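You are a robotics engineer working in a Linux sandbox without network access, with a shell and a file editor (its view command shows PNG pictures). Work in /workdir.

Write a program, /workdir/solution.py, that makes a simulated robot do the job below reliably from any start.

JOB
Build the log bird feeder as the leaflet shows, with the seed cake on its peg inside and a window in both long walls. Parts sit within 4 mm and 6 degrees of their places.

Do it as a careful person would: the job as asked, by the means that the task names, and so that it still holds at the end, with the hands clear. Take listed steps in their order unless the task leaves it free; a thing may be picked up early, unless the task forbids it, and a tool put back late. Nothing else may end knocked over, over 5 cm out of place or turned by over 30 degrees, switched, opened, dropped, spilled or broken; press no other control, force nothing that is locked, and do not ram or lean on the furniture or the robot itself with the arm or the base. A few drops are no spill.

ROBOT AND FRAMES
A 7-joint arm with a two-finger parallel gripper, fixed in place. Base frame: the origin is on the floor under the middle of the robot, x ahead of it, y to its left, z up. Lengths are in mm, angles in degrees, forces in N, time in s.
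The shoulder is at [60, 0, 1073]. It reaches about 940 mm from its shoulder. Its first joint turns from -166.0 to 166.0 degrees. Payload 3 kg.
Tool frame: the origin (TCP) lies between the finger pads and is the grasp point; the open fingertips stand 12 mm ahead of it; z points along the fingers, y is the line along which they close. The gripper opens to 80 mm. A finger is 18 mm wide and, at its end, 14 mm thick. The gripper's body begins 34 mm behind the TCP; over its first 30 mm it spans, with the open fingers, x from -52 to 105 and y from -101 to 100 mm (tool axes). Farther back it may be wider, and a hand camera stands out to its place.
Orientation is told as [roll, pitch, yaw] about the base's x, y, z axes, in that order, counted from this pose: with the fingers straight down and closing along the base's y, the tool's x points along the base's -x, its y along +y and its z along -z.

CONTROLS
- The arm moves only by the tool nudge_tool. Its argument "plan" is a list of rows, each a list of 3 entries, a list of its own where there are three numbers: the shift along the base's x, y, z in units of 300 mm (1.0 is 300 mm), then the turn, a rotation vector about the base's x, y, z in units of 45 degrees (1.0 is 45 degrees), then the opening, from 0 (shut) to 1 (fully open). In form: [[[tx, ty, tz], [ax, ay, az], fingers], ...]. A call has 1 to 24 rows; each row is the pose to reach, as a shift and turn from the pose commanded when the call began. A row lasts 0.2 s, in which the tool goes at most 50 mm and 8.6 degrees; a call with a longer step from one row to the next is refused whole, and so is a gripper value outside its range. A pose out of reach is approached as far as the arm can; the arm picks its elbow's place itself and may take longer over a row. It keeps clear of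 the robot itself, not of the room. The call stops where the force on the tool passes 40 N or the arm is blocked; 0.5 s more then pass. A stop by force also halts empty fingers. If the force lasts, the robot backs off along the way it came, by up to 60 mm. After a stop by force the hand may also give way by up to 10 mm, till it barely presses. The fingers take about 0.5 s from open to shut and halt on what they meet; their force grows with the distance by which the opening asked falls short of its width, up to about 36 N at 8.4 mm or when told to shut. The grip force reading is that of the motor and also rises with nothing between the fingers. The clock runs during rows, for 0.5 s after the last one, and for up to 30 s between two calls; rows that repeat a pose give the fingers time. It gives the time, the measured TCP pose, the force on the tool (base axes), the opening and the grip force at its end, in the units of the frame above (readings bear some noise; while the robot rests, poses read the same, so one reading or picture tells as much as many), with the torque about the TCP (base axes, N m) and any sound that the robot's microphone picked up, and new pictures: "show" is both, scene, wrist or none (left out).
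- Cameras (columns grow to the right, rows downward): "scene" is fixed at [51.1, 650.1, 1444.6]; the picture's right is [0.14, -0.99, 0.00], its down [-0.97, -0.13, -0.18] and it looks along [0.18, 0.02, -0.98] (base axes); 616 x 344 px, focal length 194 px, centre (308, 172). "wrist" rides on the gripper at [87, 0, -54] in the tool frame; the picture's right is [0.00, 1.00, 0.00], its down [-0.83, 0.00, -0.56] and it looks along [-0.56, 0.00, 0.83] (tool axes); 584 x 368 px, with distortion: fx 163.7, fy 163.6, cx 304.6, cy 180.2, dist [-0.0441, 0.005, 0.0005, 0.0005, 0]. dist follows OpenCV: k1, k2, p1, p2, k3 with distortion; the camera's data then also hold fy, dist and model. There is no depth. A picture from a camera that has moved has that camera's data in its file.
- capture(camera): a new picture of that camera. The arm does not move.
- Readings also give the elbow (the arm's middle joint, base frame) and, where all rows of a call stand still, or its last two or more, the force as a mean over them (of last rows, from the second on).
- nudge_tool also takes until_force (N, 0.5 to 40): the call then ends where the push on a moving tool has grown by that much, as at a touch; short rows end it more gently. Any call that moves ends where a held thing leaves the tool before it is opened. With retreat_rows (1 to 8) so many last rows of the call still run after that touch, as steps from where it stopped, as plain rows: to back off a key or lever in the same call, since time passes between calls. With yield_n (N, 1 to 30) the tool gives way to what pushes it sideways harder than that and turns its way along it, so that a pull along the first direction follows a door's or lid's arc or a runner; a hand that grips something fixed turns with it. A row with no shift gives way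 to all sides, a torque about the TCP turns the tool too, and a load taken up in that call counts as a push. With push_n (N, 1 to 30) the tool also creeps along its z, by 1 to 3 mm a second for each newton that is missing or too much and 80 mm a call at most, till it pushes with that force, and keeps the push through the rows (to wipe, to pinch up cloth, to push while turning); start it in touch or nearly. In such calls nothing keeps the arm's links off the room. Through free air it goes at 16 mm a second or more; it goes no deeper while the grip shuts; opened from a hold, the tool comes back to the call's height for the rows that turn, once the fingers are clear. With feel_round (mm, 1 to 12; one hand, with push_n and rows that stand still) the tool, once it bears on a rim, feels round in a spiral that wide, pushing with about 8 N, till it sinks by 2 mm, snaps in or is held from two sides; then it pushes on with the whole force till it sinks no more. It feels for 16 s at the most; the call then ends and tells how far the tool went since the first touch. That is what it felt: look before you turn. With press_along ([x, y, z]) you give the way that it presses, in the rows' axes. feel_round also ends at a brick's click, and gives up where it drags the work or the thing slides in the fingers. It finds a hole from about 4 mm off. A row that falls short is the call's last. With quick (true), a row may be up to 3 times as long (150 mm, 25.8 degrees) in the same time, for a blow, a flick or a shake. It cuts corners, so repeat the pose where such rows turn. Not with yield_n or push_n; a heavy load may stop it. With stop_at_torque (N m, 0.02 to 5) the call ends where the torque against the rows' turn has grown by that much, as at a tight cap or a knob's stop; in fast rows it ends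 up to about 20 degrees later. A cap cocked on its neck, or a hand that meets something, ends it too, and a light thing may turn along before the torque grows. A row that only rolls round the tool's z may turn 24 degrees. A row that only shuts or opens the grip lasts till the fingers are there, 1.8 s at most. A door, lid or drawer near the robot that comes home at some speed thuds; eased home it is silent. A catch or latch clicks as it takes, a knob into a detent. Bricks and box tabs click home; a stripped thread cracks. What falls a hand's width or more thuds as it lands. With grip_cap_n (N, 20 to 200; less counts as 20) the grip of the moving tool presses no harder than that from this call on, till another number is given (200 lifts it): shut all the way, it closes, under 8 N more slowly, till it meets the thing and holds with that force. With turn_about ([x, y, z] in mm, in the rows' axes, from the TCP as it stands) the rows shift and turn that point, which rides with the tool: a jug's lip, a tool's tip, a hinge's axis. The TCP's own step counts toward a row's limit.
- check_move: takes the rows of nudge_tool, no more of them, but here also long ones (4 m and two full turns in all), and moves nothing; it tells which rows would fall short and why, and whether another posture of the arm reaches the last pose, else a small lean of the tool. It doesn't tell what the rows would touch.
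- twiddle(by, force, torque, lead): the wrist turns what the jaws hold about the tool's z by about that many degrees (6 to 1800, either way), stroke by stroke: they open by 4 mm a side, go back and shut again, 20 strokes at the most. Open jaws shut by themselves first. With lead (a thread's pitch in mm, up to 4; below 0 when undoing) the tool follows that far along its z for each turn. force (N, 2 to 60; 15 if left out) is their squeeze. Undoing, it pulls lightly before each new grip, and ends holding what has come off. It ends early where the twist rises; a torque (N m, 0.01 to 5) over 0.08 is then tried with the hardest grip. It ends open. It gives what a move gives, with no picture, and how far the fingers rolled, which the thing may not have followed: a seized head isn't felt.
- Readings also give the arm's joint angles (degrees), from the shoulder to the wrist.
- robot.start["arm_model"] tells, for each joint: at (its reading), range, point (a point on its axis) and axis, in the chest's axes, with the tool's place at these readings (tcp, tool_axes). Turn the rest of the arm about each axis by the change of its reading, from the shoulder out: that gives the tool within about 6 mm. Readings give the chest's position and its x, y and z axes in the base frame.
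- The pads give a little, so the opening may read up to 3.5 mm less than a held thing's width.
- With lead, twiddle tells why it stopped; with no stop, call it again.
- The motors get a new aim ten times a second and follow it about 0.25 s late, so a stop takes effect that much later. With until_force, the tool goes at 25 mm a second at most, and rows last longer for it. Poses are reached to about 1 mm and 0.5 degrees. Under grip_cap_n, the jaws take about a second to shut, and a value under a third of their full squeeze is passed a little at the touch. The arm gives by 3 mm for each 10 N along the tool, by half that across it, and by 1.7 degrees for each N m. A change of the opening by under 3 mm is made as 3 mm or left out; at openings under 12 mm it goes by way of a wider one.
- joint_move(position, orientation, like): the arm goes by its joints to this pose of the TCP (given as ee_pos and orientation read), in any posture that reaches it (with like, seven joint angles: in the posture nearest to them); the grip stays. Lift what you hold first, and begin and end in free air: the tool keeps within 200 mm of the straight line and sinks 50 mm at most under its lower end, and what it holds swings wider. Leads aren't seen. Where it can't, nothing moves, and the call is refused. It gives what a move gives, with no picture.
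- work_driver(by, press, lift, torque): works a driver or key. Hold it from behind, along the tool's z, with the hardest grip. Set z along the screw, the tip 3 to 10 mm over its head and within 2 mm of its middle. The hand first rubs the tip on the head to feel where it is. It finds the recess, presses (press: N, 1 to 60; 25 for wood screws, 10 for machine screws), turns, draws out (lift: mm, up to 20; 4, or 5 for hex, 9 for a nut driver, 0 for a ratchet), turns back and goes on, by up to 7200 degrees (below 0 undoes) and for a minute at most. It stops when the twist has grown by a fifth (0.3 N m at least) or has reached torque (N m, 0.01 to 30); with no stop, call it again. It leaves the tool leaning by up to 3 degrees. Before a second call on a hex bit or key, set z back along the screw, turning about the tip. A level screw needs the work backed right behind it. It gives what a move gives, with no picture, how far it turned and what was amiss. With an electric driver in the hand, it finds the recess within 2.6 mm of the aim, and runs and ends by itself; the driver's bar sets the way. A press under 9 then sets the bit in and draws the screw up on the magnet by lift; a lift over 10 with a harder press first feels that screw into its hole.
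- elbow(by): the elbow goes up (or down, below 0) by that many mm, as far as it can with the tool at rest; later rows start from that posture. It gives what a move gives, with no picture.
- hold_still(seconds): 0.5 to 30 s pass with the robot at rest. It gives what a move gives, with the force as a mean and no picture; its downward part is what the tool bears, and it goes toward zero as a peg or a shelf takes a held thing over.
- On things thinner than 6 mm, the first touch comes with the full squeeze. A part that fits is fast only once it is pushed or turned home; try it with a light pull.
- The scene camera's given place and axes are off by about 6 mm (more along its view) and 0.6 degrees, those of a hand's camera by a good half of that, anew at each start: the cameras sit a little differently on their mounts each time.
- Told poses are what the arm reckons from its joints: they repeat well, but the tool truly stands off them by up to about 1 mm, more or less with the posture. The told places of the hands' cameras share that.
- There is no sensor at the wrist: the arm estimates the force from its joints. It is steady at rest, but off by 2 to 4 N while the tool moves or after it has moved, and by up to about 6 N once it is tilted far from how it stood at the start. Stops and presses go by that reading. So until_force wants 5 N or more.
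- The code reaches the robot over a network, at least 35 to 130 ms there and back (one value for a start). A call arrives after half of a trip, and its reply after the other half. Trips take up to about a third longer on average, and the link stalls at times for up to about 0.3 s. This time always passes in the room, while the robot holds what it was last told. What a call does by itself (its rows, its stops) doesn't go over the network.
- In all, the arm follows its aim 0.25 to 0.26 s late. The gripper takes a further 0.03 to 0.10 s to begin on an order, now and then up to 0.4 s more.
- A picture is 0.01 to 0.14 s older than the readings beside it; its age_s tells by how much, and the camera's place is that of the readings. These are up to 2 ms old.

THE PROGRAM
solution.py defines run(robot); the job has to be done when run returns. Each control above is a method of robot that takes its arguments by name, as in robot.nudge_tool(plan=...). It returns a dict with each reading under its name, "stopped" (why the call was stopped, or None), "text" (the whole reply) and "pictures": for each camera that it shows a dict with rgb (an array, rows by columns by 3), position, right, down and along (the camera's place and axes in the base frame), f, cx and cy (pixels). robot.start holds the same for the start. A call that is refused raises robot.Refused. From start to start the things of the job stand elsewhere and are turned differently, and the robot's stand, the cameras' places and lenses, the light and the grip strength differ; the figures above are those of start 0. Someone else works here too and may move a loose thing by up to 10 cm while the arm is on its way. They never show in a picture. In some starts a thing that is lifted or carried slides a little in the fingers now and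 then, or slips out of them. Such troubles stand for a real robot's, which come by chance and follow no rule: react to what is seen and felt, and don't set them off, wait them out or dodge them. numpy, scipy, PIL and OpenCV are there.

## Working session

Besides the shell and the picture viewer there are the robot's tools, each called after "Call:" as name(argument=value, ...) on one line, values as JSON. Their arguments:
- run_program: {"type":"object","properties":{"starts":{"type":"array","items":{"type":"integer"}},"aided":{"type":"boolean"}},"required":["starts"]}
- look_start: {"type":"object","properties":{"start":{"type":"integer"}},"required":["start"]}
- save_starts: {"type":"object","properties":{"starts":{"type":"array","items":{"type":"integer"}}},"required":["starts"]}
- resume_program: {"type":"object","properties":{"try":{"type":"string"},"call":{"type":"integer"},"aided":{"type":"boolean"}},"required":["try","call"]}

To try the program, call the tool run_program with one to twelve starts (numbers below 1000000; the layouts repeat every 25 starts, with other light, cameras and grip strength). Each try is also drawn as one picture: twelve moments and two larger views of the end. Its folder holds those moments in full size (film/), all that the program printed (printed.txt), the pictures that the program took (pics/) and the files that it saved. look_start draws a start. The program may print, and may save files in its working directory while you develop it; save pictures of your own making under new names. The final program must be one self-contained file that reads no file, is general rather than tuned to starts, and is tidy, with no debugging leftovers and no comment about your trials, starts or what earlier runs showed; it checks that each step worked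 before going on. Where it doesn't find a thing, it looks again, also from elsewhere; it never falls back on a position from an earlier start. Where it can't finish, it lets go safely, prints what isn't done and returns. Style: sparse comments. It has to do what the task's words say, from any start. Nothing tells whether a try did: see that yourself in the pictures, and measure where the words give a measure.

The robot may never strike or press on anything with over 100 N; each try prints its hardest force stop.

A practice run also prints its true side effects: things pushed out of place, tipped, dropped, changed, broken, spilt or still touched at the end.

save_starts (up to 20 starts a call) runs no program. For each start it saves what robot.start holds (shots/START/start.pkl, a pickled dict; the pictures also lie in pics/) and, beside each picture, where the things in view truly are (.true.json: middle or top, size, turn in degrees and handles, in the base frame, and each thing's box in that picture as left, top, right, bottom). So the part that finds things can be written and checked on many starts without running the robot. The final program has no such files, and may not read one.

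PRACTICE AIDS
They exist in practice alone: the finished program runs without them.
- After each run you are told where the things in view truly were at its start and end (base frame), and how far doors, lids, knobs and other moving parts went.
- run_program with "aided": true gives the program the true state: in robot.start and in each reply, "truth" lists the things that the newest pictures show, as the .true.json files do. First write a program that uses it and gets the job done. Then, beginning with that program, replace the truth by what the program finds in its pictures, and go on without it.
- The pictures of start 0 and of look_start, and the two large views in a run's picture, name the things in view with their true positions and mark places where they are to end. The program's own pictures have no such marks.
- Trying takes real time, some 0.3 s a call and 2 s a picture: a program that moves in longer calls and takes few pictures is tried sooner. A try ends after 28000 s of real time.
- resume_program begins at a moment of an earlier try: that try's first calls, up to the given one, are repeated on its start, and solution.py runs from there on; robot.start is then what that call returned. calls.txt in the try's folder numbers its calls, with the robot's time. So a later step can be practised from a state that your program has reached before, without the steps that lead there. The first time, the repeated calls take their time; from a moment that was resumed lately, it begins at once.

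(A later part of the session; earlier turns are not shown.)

```bash
cd /workdir; cat src/e_build.py
```

```text
# ---------------------------------------------------------------- the job

FAMILIES = [["roof half"], ["cake"], ["ridge"], ["perch"], ["notch-up log", "notch-down log", "gable"], ["short log"]]
LOW, HIGH = np.array([-500, -700]), np.array([1100, 1100])
SWEEP = (-75, 110)  # farther round, the robot's body is in the arm's way
# How far a part may sink, tip, swivel and shift lengthwise in the fingers.
SLIDES = (sorted(itertools.product((0, 4, 9, 16, 23, 30), (0, 8, -8, 16, -16), [0], [0]), key=norm)
          + [(0, 0, d * yaw, 0) for yaw in (7, 14, 21) for d in (1, -1)]
          + [(0, 0, 0, d * along) for along in range(10, 121, 10) for d in (1, -1)])
SOFT_GRIP = (56, 50.2, 47.0)  # openings that ease the fingers onto the cake, to about 2 N


class Stuck(Exception):
    pass


def upright(kinds):
    return [(kind, 0) for kind in kinds]


def any_way(kinds):
    """The kinds with the rolls that look different; at 30 and 60 degrees a part leans on something."""
    rolls = {"short log": (0, 45, 90), "notch-up log": (0, 45, 90), "notch-down log": (0, 45), "gable": (0, 30, 60, 90),
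             "ridge": (0, 30, 60, 90, 180), "perch": (0, 30, 60, 90), "roof half": (0, -30, -60, -90), "cake": (0, 90)}
    return [(kind, roll) for kind in kinds for roll in rolls[kind]]


class Builder:
    def __init__(self, robot):
        self.arm = Arm(robot)
        self.scene = self.mat = self.site = self.confirmed = None
        self.carried = self.held = self.hold = self.origin = self.wanted = None
        self.stood = []

    # ---- getting about

    def route(self, goal):
        """A way over everything to a pose in free air."""
        arm, points = self.arm, hand_points(max(self.arm.opening, self.arm.width))[::2]
        if self.carried:
            points = np.vstack([points, apply(self.held, self.carried.shape.skin[::4])])
        relief = self.scene.relief(self.scene.others(self.carried), (arm.aim[:3, 3] + goal[:3, 3]) / 2, extent=800, cell=4.0)
        options = []
        for pull in (0, 40, 100, 200):
            path = arc(arm.aim, goal, pull)
            clear = (path[:, 2, 3] - relief.room(path, points, 20)).max() + 38
            path[:, 2, 3] = np.linspace(max(arm.aim[2, 3], clear), max(goal[2, 3], clear), len(path))
            options.append((clear + pull / 4 + 100 * np.isinf(strain(path)).sum(), path))
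        path = min(options, key=lambda option: option[0])[1]
        lift = [path[0]] * 2 if path[0, 2, 3] > arm.aim[2, 3] + 1 else []
        drop = [path[-1], goal] if path[-1, 2, 3] > goal[2, 3] + 1 else []
        return *lift, *path[1:], *drop

    def travel(self, goal):
        arm = self.arm
        if arm.move(*self.route(goal)):
            return True
        if arm.stopped:
            return False
        arm.straighten()
        return arm.move(*self.route(goal))

    def look_at(self, point, height, yaw=0, pitch=0):
        """A picture from about this height over the point, from further back or up where there is no room."""
        radius, azimuth = norm((point - SHOULDER)[:2]), np.clip(heading(point - SHOULDER), *SWEEP)
        relief = self.scene.relief(self.scene.others(self.carried), point, extent=800, cell=4.0)
        for back in range(0, 400, 20):
            pose = from_polar(max(radius - back, 360), azimuth, self.scene.table, yaw, pitch) @ shift(-40, 0, -height)
            pose[2, 3] += max(20 - relief.room(pose[None], hand_points(80), 20)[0], 0)
            if strain(pose[None])[0] < 4:
                break
        self.arm.opening = self.arm.opening if self.carried else 80.0
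        self.travel(pose)
        return self.arm.look()

    def swing(self, radius, azimuth):
        arm = self.arm
        for _ in range(2):
            if arm.move(*arc(moved(arm.aim, (OVERVIEW - arm.aim[2, 3]) * Z), from_polar(radius, azimuth, OVERVIEW))):
                return
            arm.straighten()
        raise Stuck("the arm could not look round")

    def sweep(self, radius, azimuths):
        views, now = [], polar(self.arm.aim)[1]
        for azimuth in sorted(azimuths, reverse=abs(now - max(azimuths)) < abs(now - min(azimuths))):
            self.swing(radius, azimuth)
            views.append(self.arm.look())
        return views

    # ---- finding things

    def find_floor(self):
        """Looks over the table from above; returns the pictures."""
        views = []
        for radius, azimuths in ((400, range(-30, 91, 24)), (560, range(-75, 102, 22))):
            views += self.sweep(radius, azimuths)
            locate_camera(views)
            table, self.mat = find_table(views, LOW, HIGH)
            for floor in detect(upright(["floor"]), 1, views, LOW, HIGH, table, self.mat, least=0.15):
                facing = heading(floor.middle - SHOULDER)
                self.swing(400, facing + 9)
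                self.arm.straighten()
                views += self.sweep(620, np.linspace(facing - 45, min(facing + 63, 104), 7))
                fixtures = find_leaflet(views, LOW, HIGH, table, self.mat, facing)
                self.scene = Scene(table, floor, fixtures, Ground(views, LOW, HIGH, table, self.mat, [floor] + fixtures))
                return views
        raise Stuck("the feeder's floor was not found")

    def measure_floor(self, far):
        """Fits the floor, the table's height and the camera's mount to close pictures, and returns these."""
        scene, guess = self.scene, self.arm.mount.copy()
        for rise, least in ((0, 0.6), (-6, 0.56), (6, 0.52), (-3, 0.48), (3, 0.44)):
            centre, table, self.arm.mount[:] = scene.floor.middle, scene.table + rise, guess
            close = [self.look_at(centre, *how) for how in ((190, 0, 0), (130, -80, 0), (150, 0, -22), (120, 0, 18), (130, 100, 0))]
            for floor in detect(upright(["floor"]), 1, close[:1], centre[:2] - 250, centre[:2] + 250, table, self.mat, least=0.05):
                views = close + nearest_views(far, floor.middle, 3)
                table = calibrate([floor], views, table, (10, 10, 8, 6, 5, 4), 200)
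                table = calibrate([floor], views, table, (5, 4, 3, 2, 2, 1.5, 1.5))
                scene.floor.pose = floor.pose
                if evidence([floor], close, [], self.mat) > least:
                    scene.table = table
                    return close
        raise Stuck("the feeder's floor could not be measured")

    def survey(self):
        views = self.find_floor()
        scene, close = self.scene, self.measure_floor(views)
        scene.fixtures = find_leaflet(views, LOW, HIGH, scene.table, self.mat, heading(scene.floor.middle - SHOULDER))
        views += close
        for kinds in FAMILIES:
            seen = detect(upright(kinds), self.lacking(kinds) + 1, views, LOW, HIGH, scene.table, self.mat, scene.others(None), 0.2)
            scene.loose += filter(scene.ground.on_table, seen)
        for part in sorted(scene.loose, key=lambda p: heading(p.middle - SHOULDER)):
            if not any(norm(v.eye - part.middle) < 270 for v in nearest_views(views, part.middle, 1)):
                views.append(self.look_at(part.middle, 150))
        found = [identify(part, upright(kinds), views, scene.others(part), scene.table, self.mat)
                 for kinds in FAMILIES for part in scene.loose if part.kind in kinds]
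        scene.loose = []
        self.adopt([part for part in found if part.score > FOUND])
        scene.table = calibrate(scene.others(None), views, scene.table, (2, 1.5, 1.5, 1.2))
        scene.ground = Ground(views, LOW, HIGH, scene.table, self.mat, scene.others(None) + scene.fixtures)
        self.site = scene.floor.middle
        if any(map(self.lacking, FAMILIES)):
            self.search(scene.floor.middle)

    def lacking(self, kinds):
        """How many parts of these kinds are not accounted for."""
        pieces = set(map(piece, kinds))
        return sum(STOCK[name] for name in pieces) - sum(piece(p.kind) in pieces for p in self.scene.others(None))

    def adopt(self, parts):
        for part in distinct(parts, self.scene.others(None)):
            if self.lacking([part.kind]):
                self.scene.loose.append(part)
                self.scene.ground.explain(part)

    def spot_missing(self, views, around, spread, least, lifts=(0,)):
        scene = self.scene
        low, high = np.maximum(around[:2] - spread, LOW), np.minimum(around[:2] + spread, HIGH)
        found = [trace(part, views, scene.others(None), self.mat) for part in self.stood if self.lacking([part.kind])]
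        for kinds in filter(self.lacking, FAMILIES):
            family = any_way(kind for kind in kinds if self.lacking([kind]))
            found += detect(family, self.lacking(kinds) + 1, views, low, high, scene.table, self.mat, scene.others(None), least, lifts)
        return [part for part in found if part.score > least and scene.ground.on_table(part)]

    def examine(self, around, heights, lifts=(0,)):
        """Looks at a place from several sides, till what is missing has been found there."""
        views = []
        for height, (yaw, pitch) in zip(heights, ((0, 0), (80, 0), (0, -22), (-60, 12))):
            views.append(self.look_at(around, height, yaw, pitch))
            if self.scene.floor in self.review(views[-1], 280):
                self.find_house()
            if len(views) in (1, len(heights)):
                more = len(views) > 1
                self.adopt(self.spot_missing(views, around, 260, FOUND + 0.1 if more else SURE, lifts if more else (0,)))
            if not any(map(self.lacking, FAMILIES)):
                return True
        return False

    def search(self, around):
        """Looks for the parts that are not where they were thought to be: near a place first, then all over the table."""
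        around, lifts = np.append(around[:2], self.scene.table), (0, 25, 60, 95)
        if self.examine(around, (210, 200, 190, 220), lifts):
            return
        facing = heading(self.scene.floor.middle - SHOULDER)
        views = self.sweep(560, np.linspace(facing - 50, min(facing + 70, 100), 7))
        for part in self.spot_missing(views, around, 2000, 0.15, lifts[:2]):
            if self.lacking([part.kind]) and self.examine(part.middle, (150, 150, 170), lifts):
                return

    def still_there(self, part, view):
        """Refits a loose part to the picture; False if it isn't there."""
        trial = refit(copy.copy(part), [view], self.scene.others(part), self.mat)
        there = trial.score > (FOUND / 2 if part.standing else FOUND)
        if there:
            part.pose, part.score = trial.pose, trial.score
        return there

    def review(self, view, radius):
        """Returns the things that should show well in this picture and don't; the loose ones among them are forgotten."""
        scene, gone = self.scene, []

        def shows(part, others):
            spots, distance = part.skin[::40], norm(part.middle - view.eye)
            return distance < min(radius, 2 * (view.eye[2] - scene.table)) and len(view.sees(spots, part.near(others))) > 0.7 * len(spots)

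        for part in scene.loose:
            if part is not self.carried and shows(part, scene.others(part)):
                colours = colour_share([part], [view], scene.others(part), self.mat)
                if colours * edge_share([part], [view], scene.others(part)) < FOUND and not self.still_there(part, view) and colours < 0.55:
                    gone.append(part)
        scene.loose = [p for p in scene.loose if p not in gone]
        if shows(scene.floor, scene.loose) and evidence(scene.house, [view], scene.loose, self.mat) < HOUSE and not self.track_house(view):
            gone.append(scene.floor)
        return gone

    def refit_house(self, moves, views, least=HOUSE):
        """Fits the house to the pictures, starting from each of the moves; False if it isn't there."""
        scene = self.scene
        score, house = fit_house(scene.house, [shift(z=scene.table - scene.floor.pose[2, 3]) @ m for m in moves], views, scene.loose, self.mat)
        if least / 2 < score < 0.35 or len(moves) > 1:
            nudges = [shift(d) for d in (0, 3, -3)] + [shift(y=d) for d in (3, -3)] + [turn(Z, d) for d in (3, -3)]
            score, house = fit_house(house, [house[0].pose @ n @ inv(house[0].pose) for n in nudges], views, scene.loose, self.mat)
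        for part, fitted in zip(scene.house, house) if score > least else ():
            part.pose = fitted.pose
        return score > least

    def track_house(self, view):
        """Refits the house, then its floor alone; less has to show past a roof half in the hand, or after a false alarm."""
        scene = self.scene
        hidden, confirmed = bool(self.carried) and self.carried.kind == "roof half", self.confirmed == len(scene.house)
        if not self.refit_house([np.eye(4)], [view], HOUSE * 0.7 ** hidden * 0.6 ** confirmed):
            return False
        fit([scene.floor], [view], scene.others(scene.floor), (2.5, 2, 1.5), (0.1, 0.1, 0.02, 1e-3, 1e-3, 0.05))
        return True

    def find_house(self):
        scene, centre = self.scene, self.scene.floor.middle
        for height in (250, 290, 210):
            views = [self.look_at(centre, height, yaw) for yaw in (0, 80)]
            if self.refit_house([move for view in views for move in house_moves(scene.house, view, scene.loose, self.mat, 2)], views):
                self.confirmed = len(scene.house) if norm(scene.floor.middle - centre) < 4 else None
                return scene.ground.explain(scene.floor)
        raise Stuck("the feeder is no longer where it stood, and was not found again")

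    def look_over(self, part):
        """A picture of a part of the house from above and outside."""
        scene = self.scene
        for _ in range(2):
            outward = np.copysign(42, part.pose[:2, 1] @ (part.middle - scene.floor.pose[:3, 3])[:2]) * part.pose[:3, 1]
            yaw = 45 + np.clip(wrap(heading(-outward) - heading(part.middle - SHOULDER) - 45), -115, 115)
            view = self.look_at(part.middle + outward, 130 + part.middle[2] - scene.table, yaw)
            if self.track_house(view):
                break
            self.find_house()
        return view

    def track_held(self, view):
        """Refits the carried part, which may have slid or been pressed square in the fingers; False if it has slid far."""
        part, tool, trials = self.carried, view.tool, []
        others, centre = part.near(self.scene.others(part)), apply(self.held, self.hold.tool[:3, 3])
        kind, slack = ("pinched cake", (0.3, 1, 1, 1, 1, 0.01)) if part.kind == "cake" else (part.kind, (4, 1, 4, 1, 4, 1))
        for sunk, pitch, yaw, along in SLIDES[:1] if part.kind == "cake" else SLIDES:
            trial = Part(kind, shift(z=-sunk) @ tool @ shift(*centre) @ turn((0, pitch, yaw)) @ shift(*-centre) @ self.held @ shift(along))
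            fit([trial], [view], others, (10, 7, 5), (0.02, *slack[1:]), tool[:3, :3])
            fit([trial], [view], others, (5, 4, 3, 2, 1.5), slack, tool[:3, :3])
< truncated lines 270-310 >
... part in scene.loose else [part]
        if gone:
            return self.back_off(planned, gone[0].middle)
        goal = part.pose @ grasp.tool
        if rows_between(planned, goal, 12) > 0.5:
            return False
        if not (arm.move(moved(goal, 40 * Z)) and arm.move(goal, pace=5, until_force=10)):
            return self.back_off(planned, part.middle)
        for opening in SOFT_GRIP if part.kind == "cake" else [0]:
            arm.grip(opening)
        if not self.gripped(grasp, 0.3 * abs(polar(goal)[5]) + 3 * part.propped):
            arm.grip(grasp.opening)
            return self.back_off(planned, part.middle)
        if part.kind == "cake":
            arm.opening = min(arm.opening, arm.width + 1)
            spin = turn(Z, heading(grasp.tool[:, 1]))
            part.pose, grasp = part.pose @ spin, grasp._replace(tool=inv(spin) @ grasp.tool)
        self.carried, self.hold, self.origin = part, grasp, arm.pose
        self.held = turn(X, grasp.roll) @ inv(arm.pose) @ part.pose
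        self.held[1, 3] -= apply(self.held, grasp.tool[:3, 3])[1]
        arm.rise(30, pace=12)
        return self.holding() and self.leave_edge()

    def leave_edge(self):
        """Takes the held part in from the table's edge before it is lifted higher; False if it was lost."""
        arm, scene = self.arm, self.scene
        if scene.ground.exposure(self.carried.middle) < 20:
            return True
        step = scene.way_in(self.carried, arm.aim, arm.width)
        arm.move(moved(arm.aim, step * Z), moved(arm.aim, step), pace=30)
        return self.holding()

    def push(self, plan):
        """Pushes a part along with the shut fingers."""
        arm, part, planned = self.arm, plan.part, plan.part.pose @ plan.tool
        if not self.expect(part, self.look_at(part.middle, 150)) or rows_between(planned, part.pose @ plan.tool, 12) > 0.5:
            return
        arm.opening, start, slack = 0, part.pose @ plan.tool, 5 * plan.slide / norm(plan.slide)
        if not (self.travel(moved(start, 40 * Z)) and arm.move(start, pace=5, until_force=10)):
            return self.back_off(planned, part.middle)
        arm.move(moved(start, plan.slide + slack), pace=5, until_force=12)
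        arm.move(moved(arm.aim, -slack), moved(arm.aim, 60 * Z - slack), pace=12)
        self.scene.failed.append(planned)
        part.pose = pushed(part, start[:3, 3], plan.slide) @ part.pose
        self.expect(part, self.look_at(part.middle, 150))

    def draw_back(self):
        """Draws the house back to where it stood at first."""
        arm, scene, grasp = self.arm, self.scene, self.scene.handle()
        if grasp.tool is None:
            raise Stuck("the feeder stands where the hand has no room")
        arm.opening, start, planned = grasp.opening, grasp.part.pose @ grasp.tool, scene.floor.pose
        there = self.travel(moved(start, 55 * Z)) and self.track_house(arm.look()) and rows_between(planned, scene.floor.pose, 5) < 0.4
        if there and arm.move(start, pace=5, until_force=10):
            arm.grip(0)
            if self.gripped(grasp, 0):
                arm.move(moved(start, (self.site - scene.floor.middle) * (1, 1, 0)), pace=5, until_force=15)
            arm.grip(grasp.opening)
            for part in scene.house:
                part.pose = moved(part.pose, gap(start, arm.pose)[0] * (1, 1, 0))
        scene.failed.append(start)
        arm.rise(50)
        self.find_house()
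        self.inspect()

    def back_off(self, pose, around):
        """After a failed approach: notes the pose, gets clear and looks at what lies around."""
        self.scene.failed.append(pose)
        self.arm.rise(50)
        self.search(around)
        return False

    def gripped(self, grasp, slack):
        if grasp.part.kind == "cake":
            return self.arm.width > SOFT_GRIP[-1] - 3 and self.arm.squeeze < 6
        return abs(self.arm.width - grasp.width + 0.7) < 2.5 + slack and self.arm.width > 3

    def holding(self):
        """Whether the part is still in the fingers; if not, it is looked for."""
        arm, part = self.arm, self.carried
        part.pose = arm.pose @ self.held
        if part.kind == "cake":
            if arm.squeeze > 0.8 or colour_share([part], [arm.look()], [], self.mat) > 0.6:
                return True
        elif self.gripped(self.hold, 6):
            return True
        self.carried = None
        self.scene.loose.remove(part)
        arm.rise(40)
        self.search(part.middle)
        return False

    def carry(self, pose, height):
        """Brings the held part to this height over a pose; False if it didn't get there, or not as it was held."""
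        arrived = self.travel(moved(pose @ inv(self.held), height * Z))
        if self.holding() and not arrived:
            self.scene.failed.append(pose @ inv(self.held))
            self.arm.rise(30)
        return arrived and self.carried is not None and self.track_held(self.arm.look())

    def sure_of_hold(self):
        return not self.carried.propped if self.carried.kind == "cake" else self.carried.score > 0.8 * FOUND

    def firm(self):
        """Whether the hold is known, and deep enough to build with."""
        return self.sure_of_hold() and bearing(self.carried.shape, inv(self.held) @ shift(z=-1.5), self.hold.width) > 0

    def let_go(self, aside=0):
        arm, part = self.arm, self.carried
        part.pose, self.carried = arm.pose @ self.held, None
        arm.grip(self.hold.width + 4)
        clear = arm.aim @ shift(z=-30)
        arm.move(clear, moved(clear, 20 * Z + aside), pace=12)

    def set_aside(self, step):
        arm, part = self.arm, self.carried
        self.track_held(arm.look())
        spot = self.scene.free_spot(part, self.held, round(self.hold.width + 4), step)
        if spot is None:
            raise Stuck(f"there is no room to put the {part.kind} down")
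        if not self.carry(spot.release, 38):
            return
        if self.sure_of_hold():
            arm.move(moved(spot.release @ inv(self.held), 8 * Z), pace=15)
        arm.move(moved(spot.release @ inv(self.held), -4 * Z), pace=2, until_force=7)
        if self.holding():
            self.let_go()
            part.pose, part.propped = spot.pose, False
            self.stood = [copy.copy(part)] if part.standing else self.stood
            self.expect(part, arm.look())

    def expect(self, part, view):
        """Whether a part lies where it should; if not, it is looked for."""
        if self.still_there(part, view):
            return True
        self.scene.loose.remove(part)
        self.search(part.middle)
        return False

    def insert(self, seat, build):
        """Lowers the held part into its seat; where it catches, slides it in widening rings. Returns how high it stays."""
        arm, spot = self.arm, (0, 0, 0)

        def at(height, x, y, yaw):
            return moved(seat @ shift(x, y) @ turn(Z, yaw), height * Z) @ inv(self.held)

        def height():
            return (inv(seat) @ arm.pose @ self.held)[2, 3] / seat[2, 2]

        for _ in range(4):
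            arm.move(at(-2, *spot), pace=2, until_force=8)
            level = height()
            if level < build.play:
                break
            for radius in (0.7, 1.3, 1.9, 2.5)[:3 if level < build.play + 1.2 else 4]:
                wiggle = 1 if level < 0.7 * build.depth else 0.2 * radius
                ring = [(radius * np.cos(a), radius * np.sin(a), wiggle * np.sin(2 * a + 0.8))
                        for a in np.linspace(0, 2 * np.pi, int(6 + 4 * radius))]
                arm.run([at(level - 1.4, *point) for point in ring])
                if height() < level - 0.8:
                    spot = ring[-1]
                    break
            else:
                break
        return height()

    def build_in(self, step, slot, variant):
        arm, scene, part, build = self.arm, self.scene, self.carried, BUILD[self.carried.kind]
        seat = scene.floor.pose @ slot @ variant
        # A roof half hides the house from the camera, unless the hand stands back.
        back = -70 * seat[:3, 0] * np.sign(self.held[0, 0]) * (part.kind == "roof half")
        if not (self.carry(moved(seat, back), build.depth + 38) and self.firm()):
            return
        for allowance in (0.5, 1.0, 1.5):
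            arm.move(moved(seat @ inv(self.held), back + (build.depth + 14) * Z), pace=15)
            if not self.holding():
                return
            view = arm.look()
            if not (self.track_held(view) and self.firm()):
                return
            standing = self.track_house(view)
            seat = self.slot_pose(step, slot, view) @ variant if standing else seat
            if not (standing and self.supported(step, view)):
                self.set_aside(step)
                self.find_house()
                return self.inspect()
            above = moved(seat @ inv(self.held), (build.depth + 14) * Z)
            arm.move(above, pace=15)
            arm.move(moved(above, -11 * Z), pace=6)
            if self.insert(seat, build) < build.play + allowance:
                break
            arm.move(above, pace=6)
        else:
            return scene.failed.append(seat @ inv(self.held))
        square = scene.floor.pose @ slot @ variant @ inv(self.held)
        square[2, 3] = arm.pose[2, 3] + 0.3
        arm.move(square, pace=1.5)
        self.let_go(back)
        view = arm.look()
        self.track_house(view)
        part.step, part.slot = step, slot if part.kind == "roof half" else slot @ variant
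        scene.loose.remove(part)
        scene.house.append(part)
        self.check_seat(part, view)
        if abs(arm.joints[2]) > 25:
            arm.straighten()

    def check_seat(self, part, view):
        """Measures how a part of the house sits, if in doubt from a second side; out of its place, it counts as loose again."""
        scene = self.scene
        for again in (False, True):
            views = [view, self.look_over(part)] if again else [view]
            seat = self.slot_pose(part.step, part.slot, views[-1])
            best = fit_seat(part.kind, seat, views, scene.others(part), self.mat)
            step, rotvec = gap(seat, best.pose)
            part.score = best.score
            if best.score > FOUND and norm(best.skin - apply(seat, part.shape.skin)).max() < 3.6:
                part.pose = moved(seat, step * (1, 1, 0), rotvec * Z)
                return
        scene.house.remove(part)
        part.pose, part.propped = best.pose, True
        if best.score > FOUND:
            scene.loose.append(part)
        else:
            self.search(part.middle)

    def supply(self, kind):
        """The loose parts for a step; a window log that lies otherwise counts as one of this kind, turned over."""
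        parts = [p for p in self.scene.loose if piece(p.kind) == piece(kind)]
        for part, side in itertools.product(parts, (1, -1)):
            if part.doubtful:
                view = self.look_at(part.middle + side * 130 * part.pose[:3, 1] * (1, 1, 0), 130)
                tell_window(part, [view], self.scene.others(part), self.mat)
        others = sum(p.kind != kind and p.pose[2, 2] > 0.7 for p in parts + self.scene.house if piece(p.kind) == piece(kind))
        for part in parts:
            if part.kind != kind and (part.pose[2, 2] <= 0.7 or others > 2 and not any(p.kind == kind for p in parts)):
                part.kind, part.pose = kind, part.pose @ shift(z=24) @ turn(X, 180)
        return [p for p in parts if p.kind == kind]

    def choose(self, step, slots):
        """The next grasp, and the step that it serves; None if its part is only to be moved out of the way."""
        scene, kind = self.scene, STEPS[step][0]
        if not self.supply(kind):
            self.search(scene.floor.middle)
        parts = self.supply(kind)
        if not parts:
            raise Stuck(f"no {kind} was found")
        grasps = [scene.grasp(p, scene.others(p), slots) for p in parts]
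        if all(g.tool is None for g in grasps):
            grasps = [scene.next_grasp(p, slots) for p in parts]
        if all(g.tool is None for g in grasps):
            grasps = [scene.push(p) for p in parts]
        grasp = min(grasps, key=lambda g: g.cost + norm(g.part.middle - scene.floor.middle) / 80 - 100 * g.part.propped)
        if grasp.tool is None:
            raise Stuck(f"the hand can't get at a {kind}")
        urgent = scene.endangered(step, grasp.part)
        rescue = scene.next_grasp(urgent) if urgent else None
        if rescue and rescue.tool is not None:
            return rescue, None
        return grasp, step if grasp.part.kind == kind else None

    def work_on(self, step):
        """Builds one part in, or moves one so that this becomes possible."""
        slots = self.scene.open_slots(step)
        if not self.carried:
            if norm(self.scene.floor.middle - self.site) > 12 and self.scene.cramped(step):
                return self.draw_back()
            grasp, self.wanted = self.choose(step, slots)
            if not (self.pick if grasp.slide is None else self.push)(grasp):
                return
        seat = self.scene.seat_for(self.carried, self.held, slots) if self.wanted == step and self.firm() else None
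        if seat:
            self.build_in(step, *seat)
        else:
            self.set_aside(step)

    def inspect(self):
        """Checks that the outermost parts of the house are in their places."""
        checked = []
        while parts := [p for p in self.scene.outermost() if p not in checked]:
            checked.append(parts[0])
            self.check_seat(parts[0], self.look_over(parts[0]))

    def unfinished(self):
        """The steps with open slots, and how many."""
        counts = [len(self.scene.open_slots(step) if self.scene else slots) for step, (_, slots, _) in enumerate(STEPS)]
        return {step: count for step, count in enumerate(counts) if count}

    def build(self):
        for _ in range(70):
            self.work_on(min(self.unfinished()))
            if not self.unfinished():
                self.inspect()
            if not self.unfinished():
                return
        raise Stuck("a part would not go in")

    def withdraw(self):
        """Takes the hand clear; a part that it still holds goes back to where it was picked up."""
        if self.carried:
            self.travel(moved(self.origin, 20 * Z))
            self.arm.move(moved(self.origin, -4 * Z), pace=2, until_force=7)
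            self.let_go()
        self.arm.rise(max(OVERVIEW - self.arm.aim[2, 3], 0))


def run(robot):
    builder = Builder(robot)
    try:
        builder.survey()
        builder.build()
        print("The bird feeder is built.")
    except Exception as reason:
        left = [f"{count} x {STEPS[step][0]}" for step, count in builder.unfinished().items()]
        print(f"Stopped: {reason}. Not built in: {', '.join(left) or 'nothing'}.")
    builder.withdraw()
```

View /workdir/runs/064_start577/film.png

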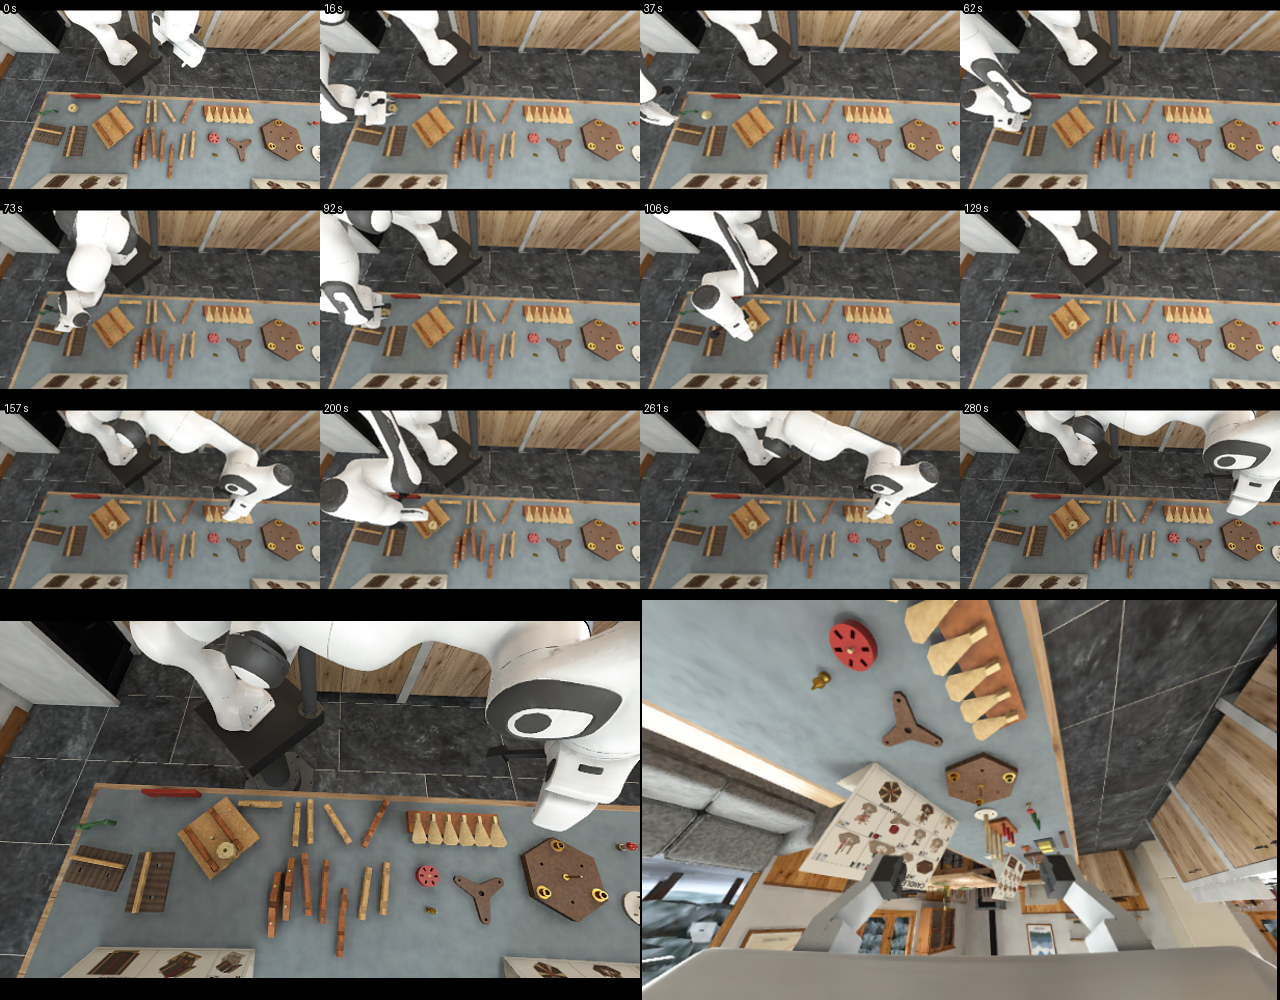

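View /workdir/runs/064_start584/film.png

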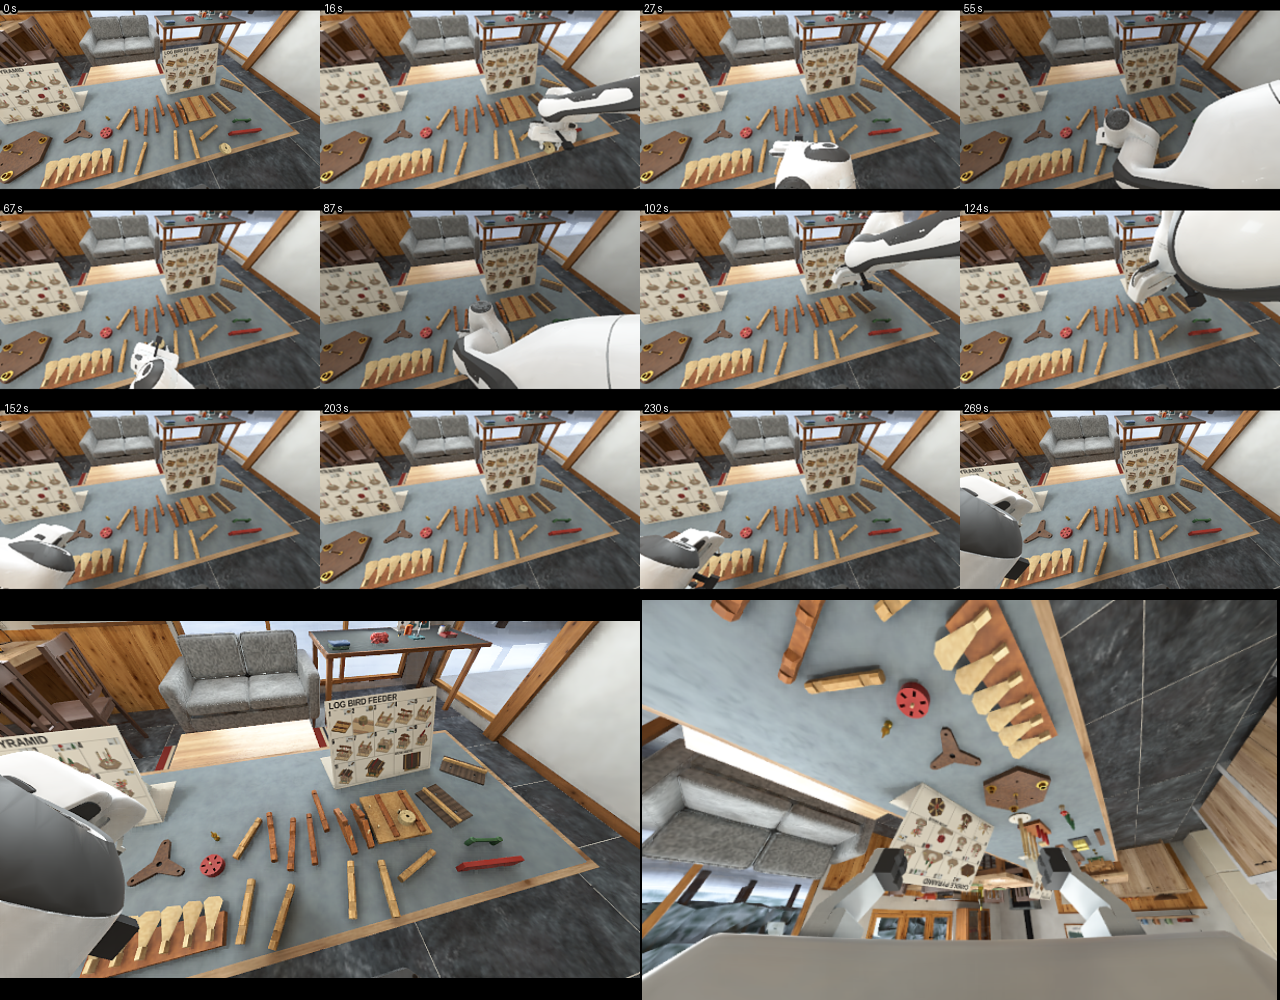

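```bash
cd /workdir; cat w/exp_cake.py; for s in 577 580 582 584 585 586; do echo == $s; grep '####' runs/064_start$s/log.txt | cut -c1-220; done
```

```text
_build0 = Builder.build
def _take(b, steep=False):
    scene = b.scene
    for _ in range(12):
        if not b.supply("cake"): b.search(scene.floor.middle)
        if not b.supply("cake"): raise Stuck("cake lost")
        cake = b.supply("cake")[0]
        if cake.propped or not steep: g = b.choose(0, scene.open_slots(0))[0]
        else:
            costs, poses, rolls, widths, openings, detours = grips("cake")
            ok = np.nonzero((rolls == 0) & (abs(poses[:, 2, 2] + 0.707) < 0.01) & (poses[:, 2, 3] > 15))[0]
            k = ok[scene.relief(scene.others(cake), cake.middle).crowding(cake.pose @ poses[ok], 66).argmin()]; g = Grasp(0, cake, poses[k], 0, widths[k], 66)
        if (b.pick if g.slide is None else b.push)(g):
            if g.part is cake and not cake.propped and (steep or scene.seat_for(cake, b.held, scene.open_slots(0))): return
            b.set_aside(0)
    raise Stuck("not taken")
def _drop(b):
    part = b.carried; b.let_go(); b.scene.loose.remove(part); b.arm.rise(40); b.search(part.middle)
    L("#### LANDED", [(apply(inv(b.scene.floor.pose), p.middle).round(), round(float(np.degrees(np.arccos(min(abs(p.pose[2, 2]), 1)))))) for p in b.supply("cake")])
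def _build(b):
    global best_rest
    arm, scene, rng = b.arm, b.scene, np.random.default_rng(int(START))
    if OPT.get("rim") == "1":
        _take(b, True); keep = best_rest
        s = [s for s in (1, -1) if (resting("cake", 75 * s) @ inv(b.held))[2, 2] < 0][0]
        best_rest = lambda *a: Rest(1, resting("cake", 90), resting("cake", 75) if s > 0 else turn(Z, 180) @ resting("cake", -75))
        spot = scene.free_spot(b.carried, b.held, 54, 0); best_rest = keep
        L("#### RIM", spot and spot.pose[:3, 3])
        if spot and b.carry(spot.release, 38): arm.move(spot.release @ inv(b.held), pace=3); _drop(b)
    for k in range(int(OPT["drops"])):
        _take(b)
        slot, variant = scene.seat_for(b.carried, b.held, scene.open_slots(0))
        case = turn(Z, rng.uniform(0, 360))[:3, 0] * rng.uniform(0, 60) + (55, 73)[int(START) % 2] * Z
        goal = scene.floor.pose @ shift(*case) @ variant
        if b.carry(goal, 20): L("#### DROP", case.round()); arm.move(goal @ inv(b.held), pace=10); _drop(b)
    _build0(b)
Builder.build = _build
== 577
  15   22   22 #### RIM [552.31 143.69 765.48]
  23   37   41 #### LANDED [(array([237., 153.,  25.]), 89)]
  52  102  136 #### DROP [-1. -1. 73.]
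  94  185  264 #### LANDED []
== 580
  13   19   18 #### RIM [566.18 218.12 765.57]
  21   34   37 #### LANDED [(array([-143., -286.,   27.]), 88)]
  93  147  193 #### DROP [40. 16. 55.]
 132  229  333 #### LANDED []
== 582
  14   21   20 #### RIM [550.12 258.18 765.46]
  22   36   40 #### LANDED [(array([277., -94.,  21.]), 89)]
  50   92  129 #### DROP [ 1. 10. 55.]
  62  107  152 #### LANDED [(array([-16.,  14.,  37.]), 8)]
  90  150  203 #### DROP [-4.  6. 55.]
 102  165  224 #### LANDED [(array([-17.,  10.,  39.]), 90)]
 130  214  289 #### DROP [ 14. -39.  55.]
 168  291  439 #### LANDED []
== 584
  13   18   19 #### RIM [182.18 577.88 765.18]
  21   32   40 #### LANDED [(array([ 172., -313.,   25.]), 90)]
  51   94  123 #### DROP [ 31. -11.  55.]
  89  172  254 #### LANDED []
== 585
  14   20   19 #### RIM [600.31  83.69 765.5 ]
  22   35   39 #### LANDED [(array([ 193., -224.,   26.]), 89)]
  48   83  101 #### DROP [-12.  58.  73.]
  54   88  109 #### LANDED [(array([-34., 153.,  12.]), 0)]
  64  101  123 #### DROP [-53.  -1.  73.]
 102  176  245 #### LANDED []
== 586
  13   16   17 #### RIM [600.31  95.69 765.45]
  21   32   38 #### LANDED [(array([ 73., 277.,  26.]), 89)]
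  50   90  113 #### DROP [ 1. 32. 55.]
  62  106  132 #### LANDED [(array([-1., 21., 39.]), 90)]
  87  146  181 #### DROP [40.  1. 55.]
 125  226  323 #### LANDED []
```

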